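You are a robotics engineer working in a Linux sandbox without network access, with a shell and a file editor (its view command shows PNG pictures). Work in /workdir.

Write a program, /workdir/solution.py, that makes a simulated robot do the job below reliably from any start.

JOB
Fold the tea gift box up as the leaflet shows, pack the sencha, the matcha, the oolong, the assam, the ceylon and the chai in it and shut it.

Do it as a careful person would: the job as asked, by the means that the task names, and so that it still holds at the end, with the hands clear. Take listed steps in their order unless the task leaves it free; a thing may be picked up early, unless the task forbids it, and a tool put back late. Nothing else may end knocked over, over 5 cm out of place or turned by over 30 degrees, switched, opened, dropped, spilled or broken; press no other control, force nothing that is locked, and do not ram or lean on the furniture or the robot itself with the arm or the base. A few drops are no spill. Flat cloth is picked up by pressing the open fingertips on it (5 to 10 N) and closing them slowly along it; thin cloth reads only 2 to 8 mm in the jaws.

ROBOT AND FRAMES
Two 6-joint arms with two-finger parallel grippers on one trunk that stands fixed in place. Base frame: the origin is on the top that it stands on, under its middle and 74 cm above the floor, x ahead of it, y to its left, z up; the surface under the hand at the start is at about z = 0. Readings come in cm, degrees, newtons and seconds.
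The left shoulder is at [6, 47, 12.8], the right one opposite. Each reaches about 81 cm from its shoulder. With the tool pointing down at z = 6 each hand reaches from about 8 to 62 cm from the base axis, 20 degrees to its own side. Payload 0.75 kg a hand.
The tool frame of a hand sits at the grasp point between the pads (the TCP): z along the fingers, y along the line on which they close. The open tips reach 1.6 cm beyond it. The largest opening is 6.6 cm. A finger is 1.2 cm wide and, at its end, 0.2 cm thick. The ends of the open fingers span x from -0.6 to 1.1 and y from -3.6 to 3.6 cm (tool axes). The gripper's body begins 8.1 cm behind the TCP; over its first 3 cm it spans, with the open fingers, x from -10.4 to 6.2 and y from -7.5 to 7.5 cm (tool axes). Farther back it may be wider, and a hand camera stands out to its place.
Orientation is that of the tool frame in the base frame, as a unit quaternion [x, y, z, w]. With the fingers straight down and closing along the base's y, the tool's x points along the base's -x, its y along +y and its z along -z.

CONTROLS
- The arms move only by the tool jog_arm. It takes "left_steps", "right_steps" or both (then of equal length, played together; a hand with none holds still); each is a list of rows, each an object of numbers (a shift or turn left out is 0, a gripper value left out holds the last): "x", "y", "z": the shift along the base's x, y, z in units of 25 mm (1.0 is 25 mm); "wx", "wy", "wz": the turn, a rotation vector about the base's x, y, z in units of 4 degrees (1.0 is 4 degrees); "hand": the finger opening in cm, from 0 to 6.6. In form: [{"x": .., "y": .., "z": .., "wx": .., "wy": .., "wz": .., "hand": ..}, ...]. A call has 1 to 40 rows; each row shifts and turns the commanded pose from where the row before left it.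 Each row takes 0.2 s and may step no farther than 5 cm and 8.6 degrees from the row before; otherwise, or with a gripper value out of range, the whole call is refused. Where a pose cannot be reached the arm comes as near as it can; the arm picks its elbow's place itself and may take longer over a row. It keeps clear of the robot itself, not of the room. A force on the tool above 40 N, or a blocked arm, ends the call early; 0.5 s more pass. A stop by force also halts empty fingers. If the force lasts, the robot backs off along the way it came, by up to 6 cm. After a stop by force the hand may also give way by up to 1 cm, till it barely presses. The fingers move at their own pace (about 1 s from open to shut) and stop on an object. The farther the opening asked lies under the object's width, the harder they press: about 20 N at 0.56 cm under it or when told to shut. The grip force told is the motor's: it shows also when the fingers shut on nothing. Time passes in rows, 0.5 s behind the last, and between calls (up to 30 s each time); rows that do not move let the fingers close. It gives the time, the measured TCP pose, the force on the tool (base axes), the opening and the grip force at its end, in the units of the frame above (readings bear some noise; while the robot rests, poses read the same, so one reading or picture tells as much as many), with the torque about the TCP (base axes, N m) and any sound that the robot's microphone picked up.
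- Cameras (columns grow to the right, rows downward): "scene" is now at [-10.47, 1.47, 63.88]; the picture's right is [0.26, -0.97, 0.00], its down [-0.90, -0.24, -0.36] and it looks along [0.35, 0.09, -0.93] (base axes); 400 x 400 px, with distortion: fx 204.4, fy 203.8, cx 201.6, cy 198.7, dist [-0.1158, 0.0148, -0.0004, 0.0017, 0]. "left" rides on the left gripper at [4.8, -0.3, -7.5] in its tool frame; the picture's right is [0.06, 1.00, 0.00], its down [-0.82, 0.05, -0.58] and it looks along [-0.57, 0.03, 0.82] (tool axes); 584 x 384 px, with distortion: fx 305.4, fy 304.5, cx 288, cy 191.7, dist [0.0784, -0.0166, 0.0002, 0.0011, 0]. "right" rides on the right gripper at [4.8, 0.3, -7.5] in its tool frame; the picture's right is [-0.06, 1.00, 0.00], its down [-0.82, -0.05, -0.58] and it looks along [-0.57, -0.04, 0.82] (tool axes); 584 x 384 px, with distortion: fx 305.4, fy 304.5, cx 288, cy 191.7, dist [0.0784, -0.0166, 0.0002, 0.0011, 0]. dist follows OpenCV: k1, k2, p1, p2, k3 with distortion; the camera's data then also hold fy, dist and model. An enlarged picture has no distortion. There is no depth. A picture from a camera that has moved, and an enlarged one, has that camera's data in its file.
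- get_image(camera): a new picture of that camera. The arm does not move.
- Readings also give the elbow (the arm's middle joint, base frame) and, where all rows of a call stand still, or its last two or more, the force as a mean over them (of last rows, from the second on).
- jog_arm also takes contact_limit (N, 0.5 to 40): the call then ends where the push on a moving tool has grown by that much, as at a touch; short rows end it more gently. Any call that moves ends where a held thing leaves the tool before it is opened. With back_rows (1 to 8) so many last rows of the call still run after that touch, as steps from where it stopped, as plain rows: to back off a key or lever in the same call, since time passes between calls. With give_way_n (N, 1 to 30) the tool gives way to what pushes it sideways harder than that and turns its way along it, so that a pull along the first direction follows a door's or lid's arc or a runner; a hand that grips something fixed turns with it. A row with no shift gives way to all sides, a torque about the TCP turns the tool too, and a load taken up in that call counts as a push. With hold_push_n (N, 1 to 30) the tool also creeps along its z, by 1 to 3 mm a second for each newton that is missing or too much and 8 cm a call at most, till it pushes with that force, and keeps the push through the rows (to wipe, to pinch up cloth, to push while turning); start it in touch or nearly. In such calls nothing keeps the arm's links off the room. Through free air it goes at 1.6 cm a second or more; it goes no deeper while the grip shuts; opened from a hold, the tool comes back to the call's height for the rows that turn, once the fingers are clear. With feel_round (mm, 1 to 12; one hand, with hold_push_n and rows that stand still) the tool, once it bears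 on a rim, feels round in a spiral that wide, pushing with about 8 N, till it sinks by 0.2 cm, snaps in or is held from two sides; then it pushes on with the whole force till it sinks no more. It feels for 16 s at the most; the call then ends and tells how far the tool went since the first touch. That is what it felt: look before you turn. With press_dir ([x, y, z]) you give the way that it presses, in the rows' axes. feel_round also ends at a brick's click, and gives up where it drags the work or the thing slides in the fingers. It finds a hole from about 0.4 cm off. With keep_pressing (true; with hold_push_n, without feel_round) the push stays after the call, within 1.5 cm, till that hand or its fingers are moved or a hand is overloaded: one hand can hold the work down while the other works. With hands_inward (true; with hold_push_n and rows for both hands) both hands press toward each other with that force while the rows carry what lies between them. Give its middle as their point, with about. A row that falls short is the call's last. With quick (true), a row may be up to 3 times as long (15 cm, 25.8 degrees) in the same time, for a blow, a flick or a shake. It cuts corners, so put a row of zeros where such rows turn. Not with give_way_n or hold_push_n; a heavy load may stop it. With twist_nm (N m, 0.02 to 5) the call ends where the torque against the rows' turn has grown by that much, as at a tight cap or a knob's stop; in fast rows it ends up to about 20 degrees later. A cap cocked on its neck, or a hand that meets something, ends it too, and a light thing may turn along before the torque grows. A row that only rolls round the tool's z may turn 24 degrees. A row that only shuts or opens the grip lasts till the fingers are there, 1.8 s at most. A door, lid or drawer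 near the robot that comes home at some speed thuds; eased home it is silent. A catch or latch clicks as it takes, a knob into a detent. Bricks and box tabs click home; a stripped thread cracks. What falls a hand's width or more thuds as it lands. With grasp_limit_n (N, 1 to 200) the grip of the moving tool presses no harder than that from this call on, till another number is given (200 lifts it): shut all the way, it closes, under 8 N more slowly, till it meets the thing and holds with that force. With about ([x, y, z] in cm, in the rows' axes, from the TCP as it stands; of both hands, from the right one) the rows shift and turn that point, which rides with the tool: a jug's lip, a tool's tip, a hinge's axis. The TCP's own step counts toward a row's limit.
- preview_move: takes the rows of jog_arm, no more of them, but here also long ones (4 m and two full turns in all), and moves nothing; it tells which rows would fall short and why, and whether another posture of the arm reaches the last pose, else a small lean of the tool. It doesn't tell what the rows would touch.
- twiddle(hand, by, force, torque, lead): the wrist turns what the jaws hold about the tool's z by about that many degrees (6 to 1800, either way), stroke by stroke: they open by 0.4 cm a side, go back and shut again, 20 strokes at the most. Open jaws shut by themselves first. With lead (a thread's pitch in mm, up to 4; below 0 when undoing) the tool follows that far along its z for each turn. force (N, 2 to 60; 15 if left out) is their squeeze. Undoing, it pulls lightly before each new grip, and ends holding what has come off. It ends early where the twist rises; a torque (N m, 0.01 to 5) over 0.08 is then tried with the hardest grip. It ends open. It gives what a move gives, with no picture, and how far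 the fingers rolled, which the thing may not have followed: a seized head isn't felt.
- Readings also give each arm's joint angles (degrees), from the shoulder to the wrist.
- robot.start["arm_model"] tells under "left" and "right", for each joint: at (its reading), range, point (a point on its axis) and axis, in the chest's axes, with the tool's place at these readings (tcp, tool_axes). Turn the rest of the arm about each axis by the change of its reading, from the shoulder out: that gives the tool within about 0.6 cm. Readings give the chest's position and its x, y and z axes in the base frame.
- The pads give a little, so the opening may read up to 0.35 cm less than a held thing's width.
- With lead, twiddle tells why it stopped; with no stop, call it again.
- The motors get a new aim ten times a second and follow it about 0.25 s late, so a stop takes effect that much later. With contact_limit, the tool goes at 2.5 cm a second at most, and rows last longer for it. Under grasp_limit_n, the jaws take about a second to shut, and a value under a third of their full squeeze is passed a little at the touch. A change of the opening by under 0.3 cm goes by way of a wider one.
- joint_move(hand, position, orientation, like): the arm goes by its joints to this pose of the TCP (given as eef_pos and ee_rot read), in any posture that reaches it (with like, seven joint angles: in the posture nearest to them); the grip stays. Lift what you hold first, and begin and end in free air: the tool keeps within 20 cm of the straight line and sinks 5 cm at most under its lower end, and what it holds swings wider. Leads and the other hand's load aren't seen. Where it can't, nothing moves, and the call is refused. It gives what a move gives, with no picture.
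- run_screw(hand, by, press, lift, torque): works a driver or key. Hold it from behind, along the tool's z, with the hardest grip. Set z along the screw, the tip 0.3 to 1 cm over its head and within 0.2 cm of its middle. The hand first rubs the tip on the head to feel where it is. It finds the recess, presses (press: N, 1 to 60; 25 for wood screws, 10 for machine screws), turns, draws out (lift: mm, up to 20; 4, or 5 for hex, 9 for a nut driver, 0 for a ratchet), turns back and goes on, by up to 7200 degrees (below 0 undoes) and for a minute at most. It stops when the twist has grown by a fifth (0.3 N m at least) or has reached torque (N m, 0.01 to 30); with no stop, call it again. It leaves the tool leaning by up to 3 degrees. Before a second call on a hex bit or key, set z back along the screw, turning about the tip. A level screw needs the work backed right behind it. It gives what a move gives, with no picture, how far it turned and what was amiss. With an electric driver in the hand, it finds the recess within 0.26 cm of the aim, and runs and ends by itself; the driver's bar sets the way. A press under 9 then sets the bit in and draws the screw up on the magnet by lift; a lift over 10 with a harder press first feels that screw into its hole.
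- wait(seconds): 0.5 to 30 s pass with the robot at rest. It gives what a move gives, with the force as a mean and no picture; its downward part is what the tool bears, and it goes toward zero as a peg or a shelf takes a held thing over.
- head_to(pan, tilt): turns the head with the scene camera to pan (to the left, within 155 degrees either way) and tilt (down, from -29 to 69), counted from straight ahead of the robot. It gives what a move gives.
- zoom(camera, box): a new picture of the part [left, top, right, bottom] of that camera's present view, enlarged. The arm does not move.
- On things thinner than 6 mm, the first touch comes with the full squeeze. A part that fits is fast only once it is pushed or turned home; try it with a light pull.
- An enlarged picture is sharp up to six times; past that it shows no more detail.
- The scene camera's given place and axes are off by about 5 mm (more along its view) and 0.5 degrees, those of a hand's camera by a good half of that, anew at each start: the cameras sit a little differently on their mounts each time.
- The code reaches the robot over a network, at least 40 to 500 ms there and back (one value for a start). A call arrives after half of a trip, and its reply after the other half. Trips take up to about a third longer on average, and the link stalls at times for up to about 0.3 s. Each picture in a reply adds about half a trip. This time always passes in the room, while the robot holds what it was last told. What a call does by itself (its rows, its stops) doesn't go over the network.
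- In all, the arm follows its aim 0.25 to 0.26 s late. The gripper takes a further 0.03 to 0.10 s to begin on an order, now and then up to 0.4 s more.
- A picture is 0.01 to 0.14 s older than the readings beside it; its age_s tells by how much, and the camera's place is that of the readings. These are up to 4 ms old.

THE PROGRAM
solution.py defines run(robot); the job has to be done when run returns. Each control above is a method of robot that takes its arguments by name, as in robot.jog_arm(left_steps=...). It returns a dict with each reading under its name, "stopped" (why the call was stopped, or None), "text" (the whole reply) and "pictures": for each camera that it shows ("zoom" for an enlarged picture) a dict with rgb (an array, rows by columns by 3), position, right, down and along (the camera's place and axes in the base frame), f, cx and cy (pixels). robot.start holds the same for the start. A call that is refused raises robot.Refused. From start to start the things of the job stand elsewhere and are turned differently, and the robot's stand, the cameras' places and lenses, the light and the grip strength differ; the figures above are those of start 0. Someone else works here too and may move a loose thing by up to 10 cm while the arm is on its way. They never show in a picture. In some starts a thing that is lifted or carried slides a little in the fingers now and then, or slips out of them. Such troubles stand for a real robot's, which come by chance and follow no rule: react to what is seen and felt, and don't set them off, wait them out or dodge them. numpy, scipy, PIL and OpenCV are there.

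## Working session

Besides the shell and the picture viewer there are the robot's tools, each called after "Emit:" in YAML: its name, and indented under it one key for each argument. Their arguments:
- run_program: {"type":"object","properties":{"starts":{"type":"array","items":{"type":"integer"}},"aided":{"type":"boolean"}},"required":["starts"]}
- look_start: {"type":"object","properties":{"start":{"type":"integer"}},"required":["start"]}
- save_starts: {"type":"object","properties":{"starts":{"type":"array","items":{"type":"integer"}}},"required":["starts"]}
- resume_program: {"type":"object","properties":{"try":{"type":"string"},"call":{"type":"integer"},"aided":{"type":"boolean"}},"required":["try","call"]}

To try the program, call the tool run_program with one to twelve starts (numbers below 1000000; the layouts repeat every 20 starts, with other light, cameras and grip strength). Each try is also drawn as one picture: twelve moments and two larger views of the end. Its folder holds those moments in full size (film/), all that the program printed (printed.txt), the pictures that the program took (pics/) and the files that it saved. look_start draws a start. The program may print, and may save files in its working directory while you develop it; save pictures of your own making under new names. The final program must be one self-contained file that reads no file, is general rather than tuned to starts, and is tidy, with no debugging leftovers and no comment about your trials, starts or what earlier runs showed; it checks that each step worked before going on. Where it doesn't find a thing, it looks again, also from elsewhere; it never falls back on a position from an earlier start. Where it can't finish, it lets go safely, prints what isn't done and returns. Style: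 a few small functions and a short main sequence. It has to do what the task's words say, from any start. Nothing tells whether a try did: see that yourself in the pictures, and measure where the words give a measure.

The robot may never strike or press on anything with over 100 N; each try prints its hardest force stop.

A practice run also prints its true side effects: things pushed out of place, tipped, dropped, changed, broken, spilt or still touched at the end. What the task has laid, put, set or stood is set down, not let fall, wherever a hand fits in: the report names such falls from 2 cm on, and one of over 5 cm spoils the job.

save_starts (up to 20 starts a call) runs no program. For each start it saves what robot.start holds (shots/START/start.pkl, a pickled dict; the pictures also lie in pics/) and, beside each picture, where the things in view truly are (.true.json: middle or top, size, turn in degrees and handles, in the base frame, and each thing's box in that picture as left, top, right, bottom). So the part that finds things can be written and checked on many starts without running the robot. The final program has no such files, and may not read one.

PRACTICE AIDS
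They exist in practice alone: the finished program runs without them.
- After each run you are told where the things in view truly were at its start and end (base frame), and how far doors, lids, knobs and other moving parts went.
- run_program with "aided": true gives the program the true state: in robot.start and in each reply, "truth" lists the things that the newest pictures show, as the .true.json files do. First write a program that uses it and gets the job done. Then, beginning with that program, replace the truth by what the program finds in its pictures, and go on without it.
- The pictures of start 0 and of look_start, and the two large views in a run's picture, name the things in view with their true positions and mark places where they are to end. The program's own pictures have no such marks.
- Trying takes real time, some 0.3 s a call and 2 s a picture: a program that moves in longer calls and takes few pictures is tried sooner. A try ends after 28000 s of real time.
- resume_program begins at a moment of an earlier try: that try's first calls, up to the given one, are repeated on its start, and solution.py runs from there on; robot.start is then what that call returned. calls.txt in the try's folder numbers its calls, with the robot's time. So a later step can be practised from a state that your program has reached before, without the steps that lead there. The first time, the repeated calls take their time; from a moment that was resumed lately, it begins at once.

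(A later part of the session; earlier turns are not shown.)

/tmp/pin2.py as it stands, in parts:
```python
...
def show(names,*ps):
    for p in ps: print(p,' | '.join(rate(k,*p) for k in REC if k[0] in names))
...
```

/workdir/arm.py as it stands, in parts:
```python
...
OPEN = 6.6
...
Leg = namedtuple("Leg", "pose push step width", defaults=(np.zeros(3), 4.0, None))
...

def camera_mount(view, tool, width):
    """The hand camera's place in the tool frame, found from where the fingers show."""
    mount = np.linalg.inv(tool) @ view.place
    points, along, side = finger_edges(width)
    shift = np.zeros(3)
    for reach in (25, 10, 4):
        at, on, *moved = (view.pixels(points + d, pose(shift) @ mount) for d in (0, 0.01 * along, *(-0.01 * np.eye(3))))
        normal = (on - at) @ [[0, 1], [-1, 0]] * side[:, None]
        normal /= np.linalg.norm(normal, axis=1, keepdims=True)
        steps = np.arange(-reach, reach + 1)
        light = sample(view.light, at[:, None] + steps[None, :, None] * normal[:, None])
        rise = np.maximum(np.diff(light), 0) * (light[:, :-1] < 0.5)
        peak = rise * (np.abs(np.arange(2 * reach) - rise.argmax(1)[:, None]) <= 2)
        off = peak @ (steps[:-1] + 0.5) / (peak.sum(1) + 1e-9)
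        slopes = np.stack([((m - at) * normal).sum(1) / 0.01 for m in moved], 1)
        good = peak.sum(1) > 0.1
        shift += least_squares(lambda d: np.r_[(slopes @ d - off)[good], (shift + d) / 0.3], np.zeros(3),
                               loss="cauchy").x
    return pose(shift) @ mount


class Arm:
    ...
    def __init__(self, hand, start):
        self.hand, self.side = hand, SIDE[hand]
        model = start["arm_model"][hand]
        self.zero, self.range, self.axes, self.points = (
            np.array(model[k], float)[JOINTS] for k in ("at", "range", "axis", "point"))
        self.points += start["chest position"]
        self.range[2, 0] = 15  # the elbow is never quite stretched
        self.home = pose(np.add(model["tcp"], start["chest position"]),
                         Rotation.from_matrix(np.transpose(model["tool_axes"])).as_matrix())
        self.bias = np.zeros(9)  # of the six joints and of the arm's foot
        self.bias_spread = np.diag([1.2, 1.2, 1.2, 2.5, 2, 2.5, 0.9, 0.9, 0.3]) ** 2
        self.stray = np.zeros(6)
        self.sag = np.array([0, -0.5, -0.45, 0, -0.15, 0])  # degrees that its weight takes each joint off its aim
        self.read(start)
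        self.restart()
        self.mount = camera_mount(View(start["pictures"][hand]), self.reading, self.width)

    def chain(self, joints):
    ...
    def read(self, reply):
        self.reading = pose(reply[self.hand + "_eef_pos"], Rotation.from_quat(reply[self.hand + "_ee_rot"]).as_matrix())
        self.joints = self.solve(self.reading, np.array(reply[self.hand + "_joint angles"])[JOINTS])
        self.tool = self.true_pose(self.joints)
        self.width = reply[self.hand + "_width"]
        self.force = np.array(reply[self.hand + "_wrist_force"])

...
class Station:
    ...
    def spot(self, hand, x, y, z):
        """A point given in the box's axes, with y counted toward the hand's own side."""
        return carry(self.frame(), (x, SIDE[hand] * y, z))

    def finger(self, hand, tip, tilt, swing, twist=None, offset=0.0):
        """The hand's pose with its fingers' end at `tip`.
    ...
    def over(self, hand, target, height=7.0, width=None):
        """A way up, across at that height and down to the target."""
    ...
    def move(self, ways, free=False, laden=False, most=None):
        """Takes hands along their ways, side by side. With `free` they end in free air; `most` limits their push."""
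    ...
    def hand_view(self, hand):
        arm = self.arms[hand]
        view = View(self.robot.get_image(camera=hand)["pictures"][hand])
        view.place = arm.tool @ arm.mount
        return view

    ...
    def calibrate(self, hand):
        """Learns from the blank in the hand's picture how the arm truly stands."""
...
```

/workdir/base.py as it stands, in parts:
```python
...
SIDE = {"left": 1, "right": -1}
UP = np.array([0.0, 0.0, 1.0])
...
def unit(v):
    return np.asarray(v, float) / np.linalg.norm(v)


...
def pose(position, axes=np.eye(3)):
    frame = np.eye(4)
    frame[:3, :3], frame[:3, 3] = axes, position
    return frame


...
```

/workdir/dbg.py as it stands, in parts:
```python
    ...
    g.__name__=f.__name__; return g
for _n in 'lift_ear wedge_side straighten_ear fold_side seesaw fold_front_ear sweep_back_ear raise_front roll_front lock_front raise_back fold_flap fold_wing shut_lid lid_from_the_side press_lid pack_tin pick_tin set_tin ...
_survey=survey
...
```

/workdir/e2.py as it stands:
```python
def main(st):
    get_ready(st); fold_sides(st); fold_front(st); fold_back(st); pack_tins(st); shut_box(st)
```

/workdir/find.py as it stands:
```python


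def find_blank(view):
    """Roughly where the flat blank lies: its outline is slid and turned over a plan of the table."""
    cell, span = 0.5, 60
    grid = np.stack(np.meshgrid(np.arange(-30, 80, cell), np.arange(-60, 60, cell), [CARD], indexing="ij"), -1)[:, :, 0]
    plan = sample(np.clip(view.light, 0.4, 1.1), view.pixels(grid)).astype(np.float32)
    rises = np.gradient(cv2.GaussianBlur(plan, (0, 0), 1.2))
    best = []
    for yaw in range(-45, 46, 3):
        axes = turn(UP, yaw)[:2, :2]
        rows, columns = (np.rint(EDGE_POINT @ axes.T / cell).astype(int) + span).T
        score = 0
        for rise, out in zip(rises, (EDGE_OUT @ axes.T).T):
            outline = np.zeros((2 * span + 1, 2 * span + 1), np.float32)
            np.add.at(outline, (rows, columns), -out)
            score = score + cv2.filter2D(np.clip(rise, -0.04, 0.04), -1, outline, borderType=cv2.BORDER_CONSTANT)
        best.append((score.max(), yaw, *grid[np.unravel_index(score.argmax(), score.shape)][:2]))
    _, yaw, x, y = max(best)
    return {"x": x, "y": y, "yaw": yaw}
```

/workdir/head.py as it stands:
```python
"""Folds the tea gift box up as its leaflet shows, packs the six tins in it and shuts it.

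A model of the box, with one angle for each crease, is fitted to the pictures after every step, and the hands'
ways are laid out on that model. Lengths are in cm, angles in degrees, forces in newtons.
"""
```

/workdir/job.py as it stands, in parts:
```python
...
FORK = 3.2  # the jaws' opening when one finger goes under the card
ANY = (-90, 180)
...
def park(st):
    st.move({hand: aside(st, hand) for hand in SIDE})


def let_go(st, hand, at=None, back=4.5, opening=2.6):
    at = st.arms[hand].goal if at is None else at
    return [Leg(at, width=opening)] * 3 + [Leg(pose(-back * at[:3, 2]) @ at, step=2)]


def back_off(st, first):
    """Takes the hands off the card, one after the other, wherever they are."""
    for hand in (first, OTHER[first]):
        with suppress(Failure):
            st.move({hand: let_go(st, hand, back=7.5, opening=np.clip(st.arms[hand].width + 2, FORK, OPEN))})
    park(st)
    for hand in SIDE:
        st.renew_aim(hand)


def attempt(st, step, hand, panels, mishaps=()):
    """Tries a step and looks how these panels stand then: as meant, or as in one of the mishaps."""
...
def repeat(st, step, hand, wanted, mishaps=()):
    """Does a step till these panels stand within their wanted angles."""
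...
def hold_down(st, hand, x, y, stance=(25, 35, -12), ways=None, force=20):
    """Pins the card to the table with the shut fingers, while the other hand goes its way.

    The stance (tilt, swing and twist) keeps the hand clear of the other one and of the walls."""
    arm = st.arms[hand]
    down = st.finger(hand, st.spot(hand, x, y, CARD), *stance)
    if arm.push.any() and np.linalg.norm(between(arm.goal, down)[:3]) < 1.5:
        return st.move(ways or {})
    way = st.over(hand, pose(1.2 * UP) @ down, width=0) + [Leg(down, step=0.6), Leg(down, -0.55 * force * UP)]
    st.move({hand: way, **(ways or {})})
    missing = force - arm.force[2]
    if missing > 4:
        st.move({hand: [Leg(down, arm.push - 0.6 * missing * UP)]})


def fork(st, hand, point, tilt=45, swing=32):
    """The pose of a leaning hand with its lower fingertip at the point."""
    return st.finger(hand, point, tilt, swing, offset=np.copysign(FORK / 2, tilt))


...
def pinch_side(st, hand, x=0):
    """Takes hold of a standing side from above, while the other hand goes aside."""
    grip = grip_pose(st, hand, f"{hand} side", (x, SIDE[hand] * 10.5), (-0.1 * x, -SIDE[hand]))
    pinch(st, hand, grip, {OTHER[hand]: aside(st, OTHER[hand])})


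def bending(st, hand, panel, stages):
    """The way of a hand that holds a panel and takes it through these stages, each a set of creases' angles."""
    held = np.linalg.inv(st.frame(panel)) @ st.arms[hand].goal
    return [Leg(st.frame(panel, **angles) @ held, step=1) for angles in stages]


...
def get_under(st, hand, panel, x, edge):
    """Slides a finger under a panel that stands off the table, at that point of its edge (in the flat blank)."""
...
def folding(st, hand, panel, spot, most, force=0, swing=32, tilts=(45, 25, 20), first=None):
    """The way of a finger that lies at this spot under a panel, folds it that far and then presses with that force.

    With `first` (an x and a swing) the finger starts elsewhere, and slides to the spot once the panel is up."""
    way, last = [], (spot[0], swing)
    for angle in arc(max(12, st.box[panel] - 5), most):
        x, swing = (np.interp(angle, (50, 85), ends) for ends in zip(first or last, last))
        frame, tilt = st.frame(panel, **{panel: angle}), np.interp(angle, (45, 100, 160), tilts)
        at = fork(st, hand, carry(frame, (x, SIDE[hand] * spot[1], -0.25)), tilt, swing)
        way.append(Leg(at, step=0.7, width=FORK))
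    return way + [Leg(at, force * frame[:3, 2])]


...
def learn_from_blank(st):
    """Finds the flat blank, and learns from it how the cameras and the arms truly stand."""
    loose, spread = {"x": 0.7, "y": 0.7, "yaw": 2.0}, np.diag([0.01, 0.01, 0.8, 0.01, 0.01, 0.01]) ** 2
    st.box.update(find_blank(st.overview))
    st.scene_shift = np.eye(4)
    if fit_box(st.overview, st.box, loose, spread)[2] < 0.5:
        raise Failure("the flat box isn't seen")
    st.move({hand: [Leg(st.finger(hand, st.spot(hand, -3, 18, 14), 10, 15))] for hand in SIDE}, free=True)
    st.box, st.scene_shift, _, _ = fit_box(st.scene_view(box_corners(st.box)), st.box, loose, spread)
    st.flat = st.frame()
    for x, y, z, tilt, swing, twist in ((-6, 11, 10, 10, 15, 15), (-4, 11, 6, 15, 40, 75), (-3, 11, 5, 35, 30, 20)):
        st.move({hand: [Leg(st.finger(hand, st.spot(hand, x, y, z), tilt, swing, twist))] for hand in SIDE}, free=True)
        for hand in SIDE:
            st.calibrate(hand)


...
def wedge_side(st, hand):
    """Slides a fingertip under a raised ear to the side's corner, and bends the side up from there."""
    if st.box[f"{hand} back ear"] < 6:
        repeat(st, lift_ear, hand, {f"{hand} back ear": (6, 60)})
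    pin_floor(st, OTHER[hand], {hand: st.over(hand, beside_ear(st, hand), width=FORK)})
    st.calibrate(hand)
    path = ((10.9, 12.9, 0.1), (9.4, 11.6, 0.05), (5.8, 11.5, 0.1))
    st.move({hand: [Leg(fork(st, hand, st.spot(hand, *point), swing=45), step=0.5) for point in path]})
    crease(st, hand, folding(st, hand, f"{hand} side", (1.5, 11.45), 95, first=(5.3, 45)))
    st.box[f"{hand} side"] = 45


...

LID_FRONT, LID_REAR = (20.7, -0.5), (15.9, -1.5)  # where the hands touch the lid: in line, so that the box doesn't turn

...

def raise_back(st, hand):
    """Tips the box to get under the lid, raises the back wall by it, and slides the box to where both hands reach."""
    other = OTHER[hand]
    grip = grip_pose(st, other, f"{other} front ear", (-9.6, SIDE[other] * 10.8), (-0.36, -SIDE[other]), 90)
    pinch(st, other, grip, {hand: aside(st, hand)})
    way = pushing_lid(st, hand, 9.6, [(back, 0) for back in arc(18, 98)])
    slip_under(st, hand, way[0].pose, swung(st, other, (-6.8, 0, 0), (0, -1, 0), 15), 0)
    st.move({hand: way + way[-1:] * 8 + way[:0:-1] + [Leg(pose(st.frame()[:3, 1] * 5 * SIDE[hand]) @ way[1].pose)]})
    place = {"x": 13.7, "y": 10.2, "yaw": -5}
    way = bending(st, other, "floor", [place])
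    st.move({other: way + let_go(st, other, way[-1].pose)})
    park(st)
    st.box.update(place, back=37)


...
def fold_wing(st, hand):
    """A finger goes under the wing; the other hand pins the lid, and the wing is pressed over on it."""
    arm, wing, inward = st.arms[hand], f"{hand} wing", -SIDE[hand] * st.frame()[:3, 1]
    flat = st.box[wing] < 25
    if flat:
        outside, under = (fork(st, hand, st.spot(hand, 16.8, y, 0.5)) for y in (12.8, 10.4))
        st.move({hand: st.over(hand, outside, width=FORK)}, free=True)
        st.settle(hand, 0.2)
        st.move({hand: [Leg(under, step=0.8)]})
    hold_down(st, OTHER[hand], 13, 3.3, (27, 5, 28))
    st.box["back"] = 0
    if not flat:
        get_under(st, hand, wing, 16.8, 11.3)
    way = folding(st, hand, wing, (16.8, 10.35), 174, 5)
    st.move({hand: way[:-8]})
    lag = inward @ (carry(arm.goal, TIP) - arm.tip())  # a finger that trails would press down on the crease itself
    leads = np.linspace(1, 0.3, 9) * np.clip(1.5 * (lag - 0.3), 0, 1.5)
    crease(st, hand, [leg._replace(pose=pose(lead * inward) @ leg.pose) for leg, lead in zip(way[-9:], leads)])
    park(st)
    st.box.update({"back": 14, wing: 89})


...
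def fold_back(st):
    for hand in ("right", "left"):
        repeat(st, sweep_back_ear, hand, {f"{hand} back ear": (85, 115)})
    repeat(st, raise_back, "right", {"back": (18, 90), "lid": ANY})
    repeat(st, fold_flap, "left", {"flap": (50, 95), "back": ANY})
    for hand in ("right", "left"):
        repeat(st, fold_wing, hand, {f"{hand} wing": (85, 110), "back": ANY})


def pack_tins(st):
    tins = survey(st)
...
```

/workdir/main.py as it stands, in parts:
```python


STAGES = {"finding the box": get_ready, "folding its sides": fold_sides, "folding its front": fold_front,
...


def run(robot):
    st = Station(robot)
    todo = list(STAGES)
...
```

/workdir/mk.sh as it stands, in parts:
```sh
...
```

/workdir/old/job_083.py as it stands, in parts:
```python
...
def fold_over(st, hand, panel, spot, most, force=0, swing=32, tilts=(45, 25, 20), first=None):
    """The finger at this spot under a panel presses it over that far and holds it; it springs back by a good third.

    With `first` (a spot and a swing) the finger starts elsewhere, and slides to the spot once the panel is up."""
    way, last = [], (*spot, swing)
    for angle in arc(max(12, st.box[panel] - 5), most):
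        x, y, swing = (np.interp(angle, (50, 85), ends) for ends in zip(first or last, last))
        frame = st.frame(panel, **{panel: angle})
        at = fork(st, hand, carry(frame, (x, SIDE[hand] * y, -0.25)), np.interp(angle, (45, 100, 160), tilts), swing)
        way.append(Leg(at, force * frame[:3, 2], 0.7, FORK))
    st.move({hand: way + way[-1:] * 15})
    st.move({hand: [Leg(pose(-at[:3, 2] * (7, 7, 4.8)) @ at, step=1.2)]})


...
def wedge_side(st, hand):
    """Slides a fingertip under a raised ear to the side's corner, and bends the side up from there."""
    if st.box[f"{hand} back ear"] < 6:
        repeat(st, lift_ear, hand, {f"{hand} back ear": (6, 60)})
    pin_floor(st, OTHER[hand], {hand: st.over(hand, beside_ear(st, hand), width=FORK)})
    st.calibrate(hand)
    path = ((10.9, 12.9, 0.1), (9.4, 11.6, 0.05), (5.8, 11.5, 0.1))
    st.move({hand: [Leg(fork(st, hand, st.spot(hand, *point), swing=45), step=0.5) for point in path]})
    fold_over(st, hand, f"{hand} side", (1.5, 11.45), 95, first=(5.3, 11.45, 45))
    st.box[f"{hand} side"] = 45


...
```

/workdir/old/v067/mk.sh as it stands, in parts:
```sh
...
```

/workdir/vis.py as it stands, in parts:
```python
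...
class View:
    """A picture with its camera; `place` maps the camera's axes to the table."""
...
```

```bash
cd /workdir && python3 - <<'EOF'
s=open('arm.py').read()
s=s.replace('''def camera_mount(view, tool, width):
    """The hand camera's place in the tool frame, found from where the fingers show."""
    mount = np.linalg.inv(tool) @ view.place
''','''def camera_mount(view, mount, width):
    """The hand camera's true place in the tool frame, found from where the fingers show against something light."""
''')
s=s.replace('''        self.mount = camera_mount(View(start["pictures"][hand]), self.reading, self.width)
''','''        self.mount = np.linalg.inv(self.reading) @ View(start["pictures"][hand]).place
''')
open('arm.py','w').write(s)
s=open('job.py').read()
def rep(a,b):
    global s
    assert s.count(a)==1,a
    s=s.replace(a,b)
rep('''    loose, spread = {"x": 0.7, "y": 0.7, "yaw": 2.0}, np.diag([0.01, 0.01, 0.8, 0.01, 0.01, 0.01]) ** 2
''','''    def hover(x, y, z, *stance):
        st.move({hand: [Leg(st.finger(hand, st.spot(hand, x, y, z), *stance))] for hand in SIDE}, free=True)

    loose, spread = {"x": 0.7, "y": 0.7, "yaw": 2.0}, np.diag([0.01, 0.01, 0.8, 0.01, 0.01, 0.01]) ** 2
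''')
rep('''    st.move({hand: [Leg(st.finger(hand, st.spot(hand, -3, 18, 14), 10, 15))] for hand in SIDE}, free=True)
''','''    hover(-3, 18, 14, 10, 15)
''')
rep('''    for x, y, z, tilt, swing, twist in ((-6, 11, 10, 10, 15, 15), (-4, 11, 6, 15, 40, 75), (-3, 11, 5, 35, 30, 20)):
        st.move({hand: [Leg(st.finger(hand, st.spot(hand, x, y, z), tilt, swing, twist))] for hand in SIDE}, free=True)
''','''    hover(-6, 11, 10, 10, 15, 15)
    for hand, arm in st.arms.items():
        arm.mount = camera_mount(st.hand_view(hand), arm.mount, arm.width)
        st.calibrate(hand)
    for lookout in ((-4, 11, 6, 15, 40, 75), (-3, 11, 5, 35, 30, 20)):
        hover(*lookout)
''')
rep('''def fork(st, hand, point, tilt=45, swing=32):
    """The pose of a leaning hand with its lower fingertip at the point."""
    return st.finger(hand, point, tilt, swing, offset=np.copysign(FORK / 2, tilt))''','''def fork(st, hand, point, tilt=45, swing=32, width=FORK):
    """The pose of a leaning hand with its lower fingertip at the point."""
    return st.finger(hand, point, tilt, swing, offset=np.copysign(width / 2, tilt))''')
rep('''    With `first` (an x and a swing) the finger starts elsewhere, and slides to the spot once the panel is up."""
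    way, last = [], (spot[0], swing)''','''    With `first` (a spot and a swing) the finger starts elsewhere, and slides to the spot once the panel is up."""
    way, last = [], (*spot, swing)''')
rep("x, swing = (np.interp","x, y, swing = (np.interp")
rep("(x, SIDE[hand] * spot[1], -0.25)","(x, SIDE[hand] * y, -0.25)")
rep("first=(5.3, 45)","first=(5.3, 11.45, 45)")
rep('''        outside, under = (fork(st, hand, st.spot(hand, 16.8, y, 0.5)) for y in (12.8, 10.4))
        st.move({hand: st.over(hand, outside, width=FORK)}, free=True)''','''        outside, under = (fork(st, hand, st.spot(hand, 16.8, y, 0.5), width=4.2) for y in (12.8, 9.9))
        st.move({hand: st.over(hand, outside, width=4.2)}, free=True)''')
rep('''    st.box["back"] = 0
    if not flat:
        get_under(st, hand, wing, 16.8, 11.3)
    way = folding(st, hand, wing, (16.8, 10.35), 174, 5)
''','''    st.box.update({"back": 0, wing: max(st.box[wing], 25)})
    if not flat:
        get_under(st, hand, wing, 16.8, 11.3)
    way = folding(st, hand, wing, (16.8, 10.35), 174, 5, first=(16.8, 9.9, 32))
''')
rep('''        with suppress(Failure):
            st.move({hand: let_go(st, hand, back=7.5, opening=np.clip(st.arms[hand].width + 2, FORK, OPEN))})
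    park(st)''','''        arm = st.arms[hand]
        try:
            st.move({hand: let_go(st, hand, back=7.5, opening=np.clip(arm.width + 2, FORK, OPEN))})
        except Failure:
            outward = unit(arm.goal[:3, 3] * (1, 1, 0))
            with suppress(Failure):
                st.move({hand: [Leg(pose(4 * outward + 4 * UP) @ arm.goal)]})
    park(st)''')
rep('''LID_FRONT, LID_REAR =''','''PACKING = {"x": 13.7, "y": 10.2, "yaw": -5}  # where both hands reach the box's lid, and neither meets the trunk
LID_FRONT, LID_REAR =''')
rep('''    place = {"x": 13.7, "y": 10.2, "yaw": -5}
    way = bending(st, other, "floor", [place])
    st.move({other: way + let_go(st, other, way[-1].pose)})
    park(st)
    st.box.update(place, back=37)
''','''    slide_home(st, other)
    st.box["back"] = 37
''')
rep('''def raise_back(st, hand):''','''def slide_home(st, hand):
    """Slides the box that the hand holds to its place for packing, and lets go."""
    way = bending(st, hand, "floor", [PACKING])
    st.move({hand: way + let_go(st, hand, way[-1].pose)})
    park(st)
    st.box.update(PACKING)


def put_back(st, hand):
    pinch_side(st, hand)
    slide_home(st, hand)


def raise_back(st, hand):''')
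rep('''        repeat(st, fold_wing, hand, {f"{hand} wing": (85, 110), "back": ANY})
''','''        repeat(st, fold_wing, hand, {f"{hand} wing": (85, 110), "back": ANY})
    if np.hypot(st.box["x"] - PACKING["x"], st.box["y"] - PACKING["y"]) > 1.2:
        attempt(st, put_back, "left", ["back"])
''')
open('job.py','w').write(s)
s=open('dbg.py').read()
s=s.replace("fold_wing shut_lid","fold_wing put_back shut_lid")
open('dbg.py','w').write(s)
EOF
awk 'length>120' job.py arm.py; grep -n "camera_mount\|mount" fake.py; ./mk.sh e2.py && timeout 500 python3 fake.py 4 2>&1 | tail -4
./mk.sh -r 086_start146 157 'fold_wing(st,"left"); st.look(["left wing","back"]); put_back(st,"left"); st.look(["back"])'
```

```text
  bring_lid_over:1256<back_the_box:1265 right leaflet 1.0; 
  bring_lid_over:1257<back_the_box:1265 right leaflet 1.1; 
  tuck_flap:1291<shut_lid:1303 left pole 2.9; 
time 620 []
```

Emit:
resume_program:
  try: "086_start146"
  call: 157
  aided: true

```text
start 146: the program ran to its end; ended at 435 s after 16 calls; force stops 0; side effects: none; picture: runs/088_start146/film.png
truly, at the start (base frame, cm): tea gift box middle [16.9, 10.7, 0.2], turned -95.0 degrees; sencha middle [3.0, 26.8, 1.0], turned -63.0 degrees; tea gift box inside top [17.1, 10.7, 0.3], turned -95.0 degrees; matcha middle [3.5, -14.9, 1.0], turned -103.0 degrees; oolong middle [11.7, 28.1, 1.0], turned -81.0 degrees; assam middle [12.5, -12.1, 1.0], turned -74.0 degrees; ceylon middle [19.5, 28.7, 1.0], turned -100.0 degrees; chai middle [23.7, -11.3, 1.0], turned -108.0 degrees; tea gift box right back ear middle [24.8, -0.4, 0.2], turned to 0.0 degrees (shut 90.0, open 0.0); tea gift box right lid wing middle [33.6, -0.2, 0.2], turned to 0.0 degrees (shut 90.0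, open 0.0); tea gift box back wall middle [25.8, 9.9, 0.2], turned to 0.0 degrees (shut 90.0, open 0.0); tea gift box lid middle [34.2, 9.2, 0.2], turned to 0.0 degrees (shut 90.0, open 0.0); tea gift box right side middle [16.0, 0.3, 0.2], turned to -0.0 degrees (shut 90.0, open 0.0); tea gift box lid flap middle [42.1, 8.5, 0.2], turned to -0.1 degrees (shut 90.0, open 0.0); box leaflet middle [52.9, 7.5, 13.4], turned -95.0 degrees; tea gift box left lid wing middle [35.3, 18.5, 0.2], turned to 0.0 degrees (shut 90.0, open 0.0)
truly, at the end (base frame, cm): tea gift box middle [13.7, 10.7, 0.2], turned -95.0 degrees; sencha middle [3.6, 30.1, 1.0], turned -57.0 degrees; tea gift box inside top [13.8, 10.6, 0.3], turned -95.0 degrees; matcha middle [3.5, -14.9, 1.0], turned -103.0 degrees; oolong middle [11.9, 28.8, 1.0], turned -82.0 degrees; assam middle [12.5, -12.1, 1.0], turned -74.0 degrees; ceylon middle [19.5, 28.7, 1.0], turned -100.0 degrees; chai middle [23.7, -11.3, 1.0], turned -108.0 degrees; tea gift box left lid wing middle [30.9, 16.7, 5.0], turned to 94.3 degrees (shut 90.0, open 0.0); tea gift box left side middle [14.4, 18.8, 2.4], turned to 90.5 degrees (shut 90.0, open 0.0); tea gift box left back ear middle [20.3, 15.7, 2.4], turned to 92.8 degrees (shut 90.0, open 0.0); orange t-shirt middle [41.0, 52.3, 2.2], its own corners (two of the hem, then the upper outer ends) [[38.7, 57.3, 0.3], [41.6, 51.9, 0.2], [34.8, 49.1, 0.1], [52.5, 56.7, 0.2]], the middle of its top edge [44.5, 47.8, 0.2], 22% lying open; tea gift box right lid wing middle [29.5, 1.6, 5.0], turned to 92.4 degrees (shut 90.0, open 0.0); tea gift box back wall middle [22.4, 9.9, 0.8], turned to 17.2 degrees (shut 90.0, open 0.0); tea gift box lid middle [30.4, 9.1, 3.3], turned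 to -0.1 degrees (shut 90.0, open 0.0); tea gift box lid flap middle [36.5, 8.6, 6.9], turned to 64.4 degrees (shut 90.0, open 0.0)
truly, parts that move: tea gift box right back ear turns from 90 (shut) to 0 (open) degrees: 0 at the start, 0 to 92.2 on the way, 92.2 at the end; tea gift box right lid wing turns from 90 (shut) to 0 (open) degrees: 0 at the start, 0 to 92.5 on the way, 92.4 at the end; tea gift box back wall turns from 90 (shut) to 0 (open) degrees: 0 at the start, 0 to 17.2 on the way, 17.2 at the end; tea gift box lid turns from 90 (shut) to 0 (open) degrees: 0 at the start, -0.1 to 5.5 on the way, -0.1 at the end; tea gift box right side turns from 90 (shut) to 0 (open) degrees: -0 at the start, -0 to 89.4 on the way, 89.4 at the end; tea gift box lid flap turns from 90 (shut) to 0 (open) degrees: -0.1 at the start, -0.1 to 64.5 on the way, 64.4 at the end; tea gift box left lid wing turns from 90 (shut) to 0 (open) degrees: 0 at the start, 0 to 168.2 on the way, 94.3 at the end; tea gift box left back ear turns from 90 (shut) to 0 (open) degrees: 92.9 at the start, 92.8 to 92.9 on the way, 92.8 at the end
```

```bash
cd /workdir; cat runs/088_start146/log.txt | cut -c1-200; ./mk.sh -r 077_start112 165 'fold_wing(st,"right"); st.look(["right wing","back"]); fold_wing(st,"left"); st.look(["left wing","back"]); put_back(st,"left"); st.look(["back"])'
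```

```text
== fold_wing left #157
#158 403s  l 16.1,11.3,1.8 e 0.1,-0.2,-0.2 F 2,-1,2 w4.2 | x=13.9 y=9.4 yaw=-1 LBE=93 flap=64 back=15 LS=89 RW=92 RBE=92
#159 404s  l 16.0,11.3,1.7 e -0.0,-0.2,-0.2 F 1,-1,0 w4.2 | 
#160 405s  l 16.0,11.4,1.7 e -0.0,-0.2,-0.2 F 1,-0,0 w4.2 | 
#161 406s  l 16.3,8.8,2.1 e 0.3,0.2,0.1 F -4,2,2 w4.2 | 
#162 410s  r 13.0,-3.3,0.6 e 0.0,-0.0,0.3 F 1,4,12 | y=9.1 LW=10 lid=4 RS=89
#163 411s  r 13.0,-3.4,0.4 e 0.0,-0.1,0.1 F 3,7,17 | yaw=-2 LW=14
#164 414s  l 16.8,7.2,3.0 e 0.8,1.2,-0.5 F -1,6,-1 w3.2 | x=14.1 y=9.3 LW=66 lid=0
#165 419s  l 16.5,4.0,1.2 e 0.5,0.5,-0.2 F 2,-1,6 w3.2 | LW=168
#166 421s  l 17.6,6.2,5.5 e 0.3,0.7,-0.4 F 1,-0,-3 w3.2 | LW=94
#167 424s  l 9.9,25.4,12.1 e -0.3,0.4,0.1 F 4,-2,1 w3.2 | r 11.2,-33.1,12.7 e 0.4,-0.1,0.7 F 4,4,0 | x=13.6 y=9.0 back=17
#168 look  | off  | unseen 
== put_back left #168
#169 428s  l 0.7,8.6,2.6 e 0.7,0.4,0.1 F -0,-1,3 w3.6 | r 12.6,-32.3,12.7 e 0.6,-0.0,0.7 F 3,4,1 | inner=94 rim=85 front=89
#170 430s  l 0.6,8.6,2.4 e 0.6,0.4,-0.1 F 1,-2,2 w0.2 | y=9.7 yaw=-3
#171 432s  l 1.4,10.2,7.2 e 0.5,0.5,0.2 F -1,-1,-4 w2.6 | y=10.7 yaw=-5 LS=90
#172 435s  l 9.5,25.7,12.1 e -0.3,0.0,0.1 F -4,1,-2 w2.6 | r 12.5,-32.3,12.5 e 0.5,-0.1,0.5 F 4,3,1 | 
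#173 look  | off  | unseen 
DONE
```

Emit:
resume_program:
  try: "077_start112"
  call: 165
  aided: true

```text
start 112: the program ran to its end; ended at 454 s after 21 calls; force stops 0; side effects: none; picture: runs/089_start112/film.png
truly, at the start (base frame, cm): tea gift box middle [16.9, 8.3, 0.2], turned -96.0 degrees; sencha middle [6.3, 29.7, 1.0], turned -136.0 degrees; tea gift box inside top [17.0, 8.3, 0.3], turned -96.0 degrees; matcha middle [6.0, -10.7, 1.0], turned -81.0 degrees; oolong middle [14.6, 30.6, 1.0], turned -64.0 degrees; assam middle [14.4, -9.8, 1.0], turned -93.0 degrees; ceylon middle [20.7, 26.5, 1.0], turned -86.0 degrees; chai middle [22.0, -12.4, 1.0], turned -82.0 degrees; tea gift box right back ear middle [24.5, -3.0, 0.2], turned to 0.0 degrees (shut 90.0, open 0.0); tea gift box right lid wing middle [33.3, -3.0, 0.2], turned to 0.0 degrees (shut 90.0, open 0.0); tea gift box back wall middle [25.7, 7.3, 0.2], turned to 0.0 degrees (shut 90.0, open 0.0); tea gift box lid middle [34.1, 6.3, 0.2], turned to 0.0 degrees (shut 90.0, open 0.0); orange t-shirt middle [41.0, 52.3, 2.2], its own corners (two of the hem, then the upper outer ends) [[38.7, 57.3, 0.3], [41.6, 51.9, 0.2], [34.8, 49.1, 0.1], [52.5, 56.7, 0.2]], the middle of its top edge [44.5, 47.8, 0.2], 22% lying open; tea gift box right side middle [15.7, -2.1, 0.2], turned to -0.0 degrees (shut 90.0, open 0.0); tea gift box lid flap middle [42.0, 5.4, 0.2], turned to -0.1 degrees (shut 90.0, open 0.0); box leaflet middle [52.8, 4.2, 13.4], turned -96.0 degrees
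truly, at the end (base frame, cm): tea gift box middle [15.1, 10.8, 0.2], turned -95.0 degrees; sencha middle [6.4, 31.2, 1.0], turned -137.0 degrees; tea gift box inside top [15.3, 10.8, 0.3], turned -95.0 degrees; matcha middle [6.0, -10.7, 1.0], turned -81.0 degrees; oolong middle [14.6, 30.6, 1.0], turned -64.0 degrees; assam middle [14.4, -9.8, 1.0], turned -93.0 degrees; ceylon middle [20.7, 26.5, 1.0], turned -86.0 degrees; chai middle [22.0, -12.4, 1.0], turned -82.0 degrees; tea gift box left lid wing middle [32.6, 16.9, 4.5], turned to 95.1 degrees (shut 90.0, open 0.0); tea gift box left side middle [15.9, 19.0, 2.4], turned to 89.0 degrees (shut 90.0, open 0.0); tea gift box left back ear middle [21.8, 15.9, 2.4], turned to 92.5 degrees (shut 90.0, open 0.0); orange t-shirt middle [41.0, 52.3, 2.2], its own corners (two of the hem, then the upper outer ends) [[38.7, 57.3, 0.3], [41.6, 51.9, 0.2], [34.8, 49.1, 0.1], [52.5, 56.7, 0.2]], the middle of its top edge [44.5, 47.8, 0.2], 22% lying open; tea gift box back wall middle [24.0, 10.0, 0.7], turned to 14.3 degrees (shut 90.0, open 0.0); tea gift box lid middle [32.1, 9.3, 2.8], turned to -0.1 degrees (shut 90.0, open 0.0); tea gift box right lid wing middle [31.3, 1.8, 4.5], turned to 96.4 degrees (shut 90.0, open 0.0); tea gift box lid flap middle [38.3, 8.8, 6.1], turned to 67.0 degrees (shut 90.0, open 0.0)
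truly, parts that move: tea gift box right back ear turns from 90 (shut) to 0 (open) degrees: 0 at the start, 0 to 93 on the way, 92.9 at the end; tea gift box right lid wing turns from 90 (shut) to 0 (open) degrees: 0 at the start, 0 to 172 on the way, 96.4 at the end; tea gift box back wall turns from 90 (shut) to 0 (open) degrees: 0 at the start, 0 to 14.3 on the way, 14.3 at the end; tea gift box lid turns from 90 (shut) to 0 (open) degrees: 0 at the start, -0.1 to 8.7 on the way, -0.1 at the end; tea gift box right side turns from 90 (shut) to 0 (open) degrees: -0 at the start, -0 to 89 on the way, 89 at the end; tea gift box lid flap turns from 90 (shut) to 0 (open) degrees: -0.1 at the start, -0.1 to 67.2 on the way, 67 at the end; tea gift box left lid wing turns from 90 (shut) to 0 (open) degrees: 0.4 at the start, 0.4 to 169.5 on the way, 95.1 at the end; tea gift box left side turns from 90 (shut) to 0 (open) degrees: 89 at the start, 89 to 89 on the way, 89 at the end
```

```bash
cd /workdir; cat runs/089_start112/log.txt | cut -c1-200
```

```text
== fold_wing right #165
#166 405s  r 16.1,-11.6,1.9 e 0.1,-0.1,-0.1 F -2,-1,4 w4.2 | x=14.8 y=10.5 yaw=-4 RBE=93 flap=67 back=11 RS=89 LBE=93
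#167 406s  r 16.0,-8.8,2.0 e -0.0,-0.1,-0.0 F -3,-4,2 w4.2 | 
#168 410s  l 13.4,3.4,0.3 e 0.4,0.1,-0.0 F 3,-1,19 | RW=15 LS=89
#169 412s  r 16.6,-6.6,3.1 e 0.6,-0.5,-0.4 F -4,-12,0 w3.2 | x=15.1 y=10.3 yaw=-3 RW=72
#170 418s  r 16.6,-3.9,1.2 e 0.6,-0.1,-0.2 F 4,3,13 w3.1 | yaw=-2 RW=172
#171 419s  r 17.4,-6.4,4.9 e 0.1,-0.6,-0.9 F 4,10,-1 w3.1 | RW=97
#172 422s  l 7.7,24.6,12.2 e -0.3,0.2,0.2 F 4,-1,-0 | r 12.7,-33.8,12.2 e 0.1,-0.4,0.2 F 2,4,-1 w3.1 | x=14.9
#173 look  | off RW=2 | unseen 
== fold_wing left #173
#174 426s  l 16.0,11.7,1.9 e -0.0,0.1,-0.0 F 1,-0,2 w4.2 | 
#175 427s  l 16.5,8.5,2.0 e 0.4,-0.1,0.0 F -4,2,2 w4.2 | 
#176 431s  r 13.0,-3.1,0.8 e -0.0,0.2,0.5 F -2,-2,19 | x=15.2 LW=14 lid=9 back=13
#177 434s  l 17.0,7.2,2.9 e 0.9,1.1,-0.6 F -1,6,-4 w3.3 | y=10.6 yaw=-4 LW=74 lid=3
#178 439s  l 16.4,4.0,1.2 e 0.4,0.5,-0.2 F 2,-1,6 w3.2 | x=15.5 y=10.8 yaw=-5 LW=170 lid=0
#179 440s  l 17.4,5.9,5.6 e 0.2,0.4,-0.3 F -0,-1,-5 w3.2 | LW=96
#180 444s  l 8.8,24.6,11.9 e 0.0,0.3,-0.1 F 4,-2,-0 w3.2 | r 11.3,-34.0,11.7 e -0.2,-0.3,-0.3 F 4,5,-1 | x=15.3 rim=86
#181 look  | off  | unseen 
== put_back left #181
#182 448s  l 0.3,8.2,2.4 e 0.3,0.1,-0.1 F 1,-1,3 w3.6 | r 12.9,-33.5,11.9 e 0.1,-0.2,-0.1 F 4,4,-0 | inner=93 front=89
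#183 449s  l 0.1,8.2,2.3 e 0.1,0.1,-0.2 F -0,0,1 w0.2 | yaw=-6
#184 451s  l -0.8,7.6,7.2 e 0.1,-0.2,0.2 F 0,-1,-4 w2.6 | x=15.1 yaw=-5
#185 454s  l 7.2,24.2,12.2 e 0.1,-0.1,0.2 F -3,0,-3 w2.6 | r 12.9,-33.6,11.9 e 0.0,-0.2,-0.1 F 2,2,-2 | 
#186 look  | off  | unseen 
DONE
```

```bash
cd /workdir && ls && cat mk.sh final.sh e2.py && wc -l head.py base.py vis.py see.py find.py tins.py arm.py job.py main.py && ls -t | head -5
```

```text
__pycache__
arm.py
base.py
cal.pkl
chk.py
clr.py
dbg.py
e1.py
e2.py
e3.py
e4.py
e5.py
ev.py
fake.py
final.sh
find.py
finger.pkl
head.py
job.py
lab.py
log.txt
main.py
mk.sh
mont.py
old
ov.py
pics
ps.py
runs
sec.py
see.py
shots
solution.py
start0
summ.py
tins.py
tools.py
vis.py
vw.py
wrap.py
#!/bin/bash
# mk.sh [-r RUN CALL] 'python statements for main(st)' : build a dev solution.py (optionally with a resumed state)
cd /workdir
if [ "$1" = "-r" ]; then R=$2; C=$3; shift 3; fi
cat base.py vis.py see.py find.py tins.py arm.py job.py dbg.py > solution.py
if [ -f "$1" ]; then cat "$1" >> solution.py; else printf 'def main(st):\n    %s\n' "$1" >> solution.py; fi
if [ -n "$R" ]; then python3 - <<PY >> solution.py
import pickle,base64,glob
d=pickle.load(open(sorted(glob.glob('/workdir/runs/$R*/snaps.pkl'),key=len)[0],'rb'))
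print('STATE=',repr(($C,base64.b64encode(d[$C]).decode())))
PY
fi
python3 -m py_compile solution.py
#!/bin/bash
cd /workdir
cat head.py base.py vis.py see.py find.py tins.py arm.py job.py main.py | grep -v PEEKS | python3 -c "
import sys,re
s=sys.stdin.read()
s=re.sub(r'\n+(# -{60}.*)\n+(?=def |class )',r'\n\n\n\1\n\n\n',s)
s=re.sub(r'\n+(# -{60}.*)\n+(?=[A-Z])',r'\n\n\n\1\n\n',s)
s=re.sub(r'\n{4,}','\n\n\n',s)
sys.stdout.write(s.rstrip()+'\n')" > solution.py
python3 -m py_compile solution.py
def main(st):
    get_ready(st); fold_sides(st); fold_front(st); fold_back(st); pack_tins(st); shut_box(st)
    5 head.py
   52 base.py
  224 vis.py
  107 see.py
   21 find.py
   46 tins.py
  290 arm.py
  822 job.py
   18 main.py
 1585 total
runs
__pycache__
solution.py
dbg.py
```

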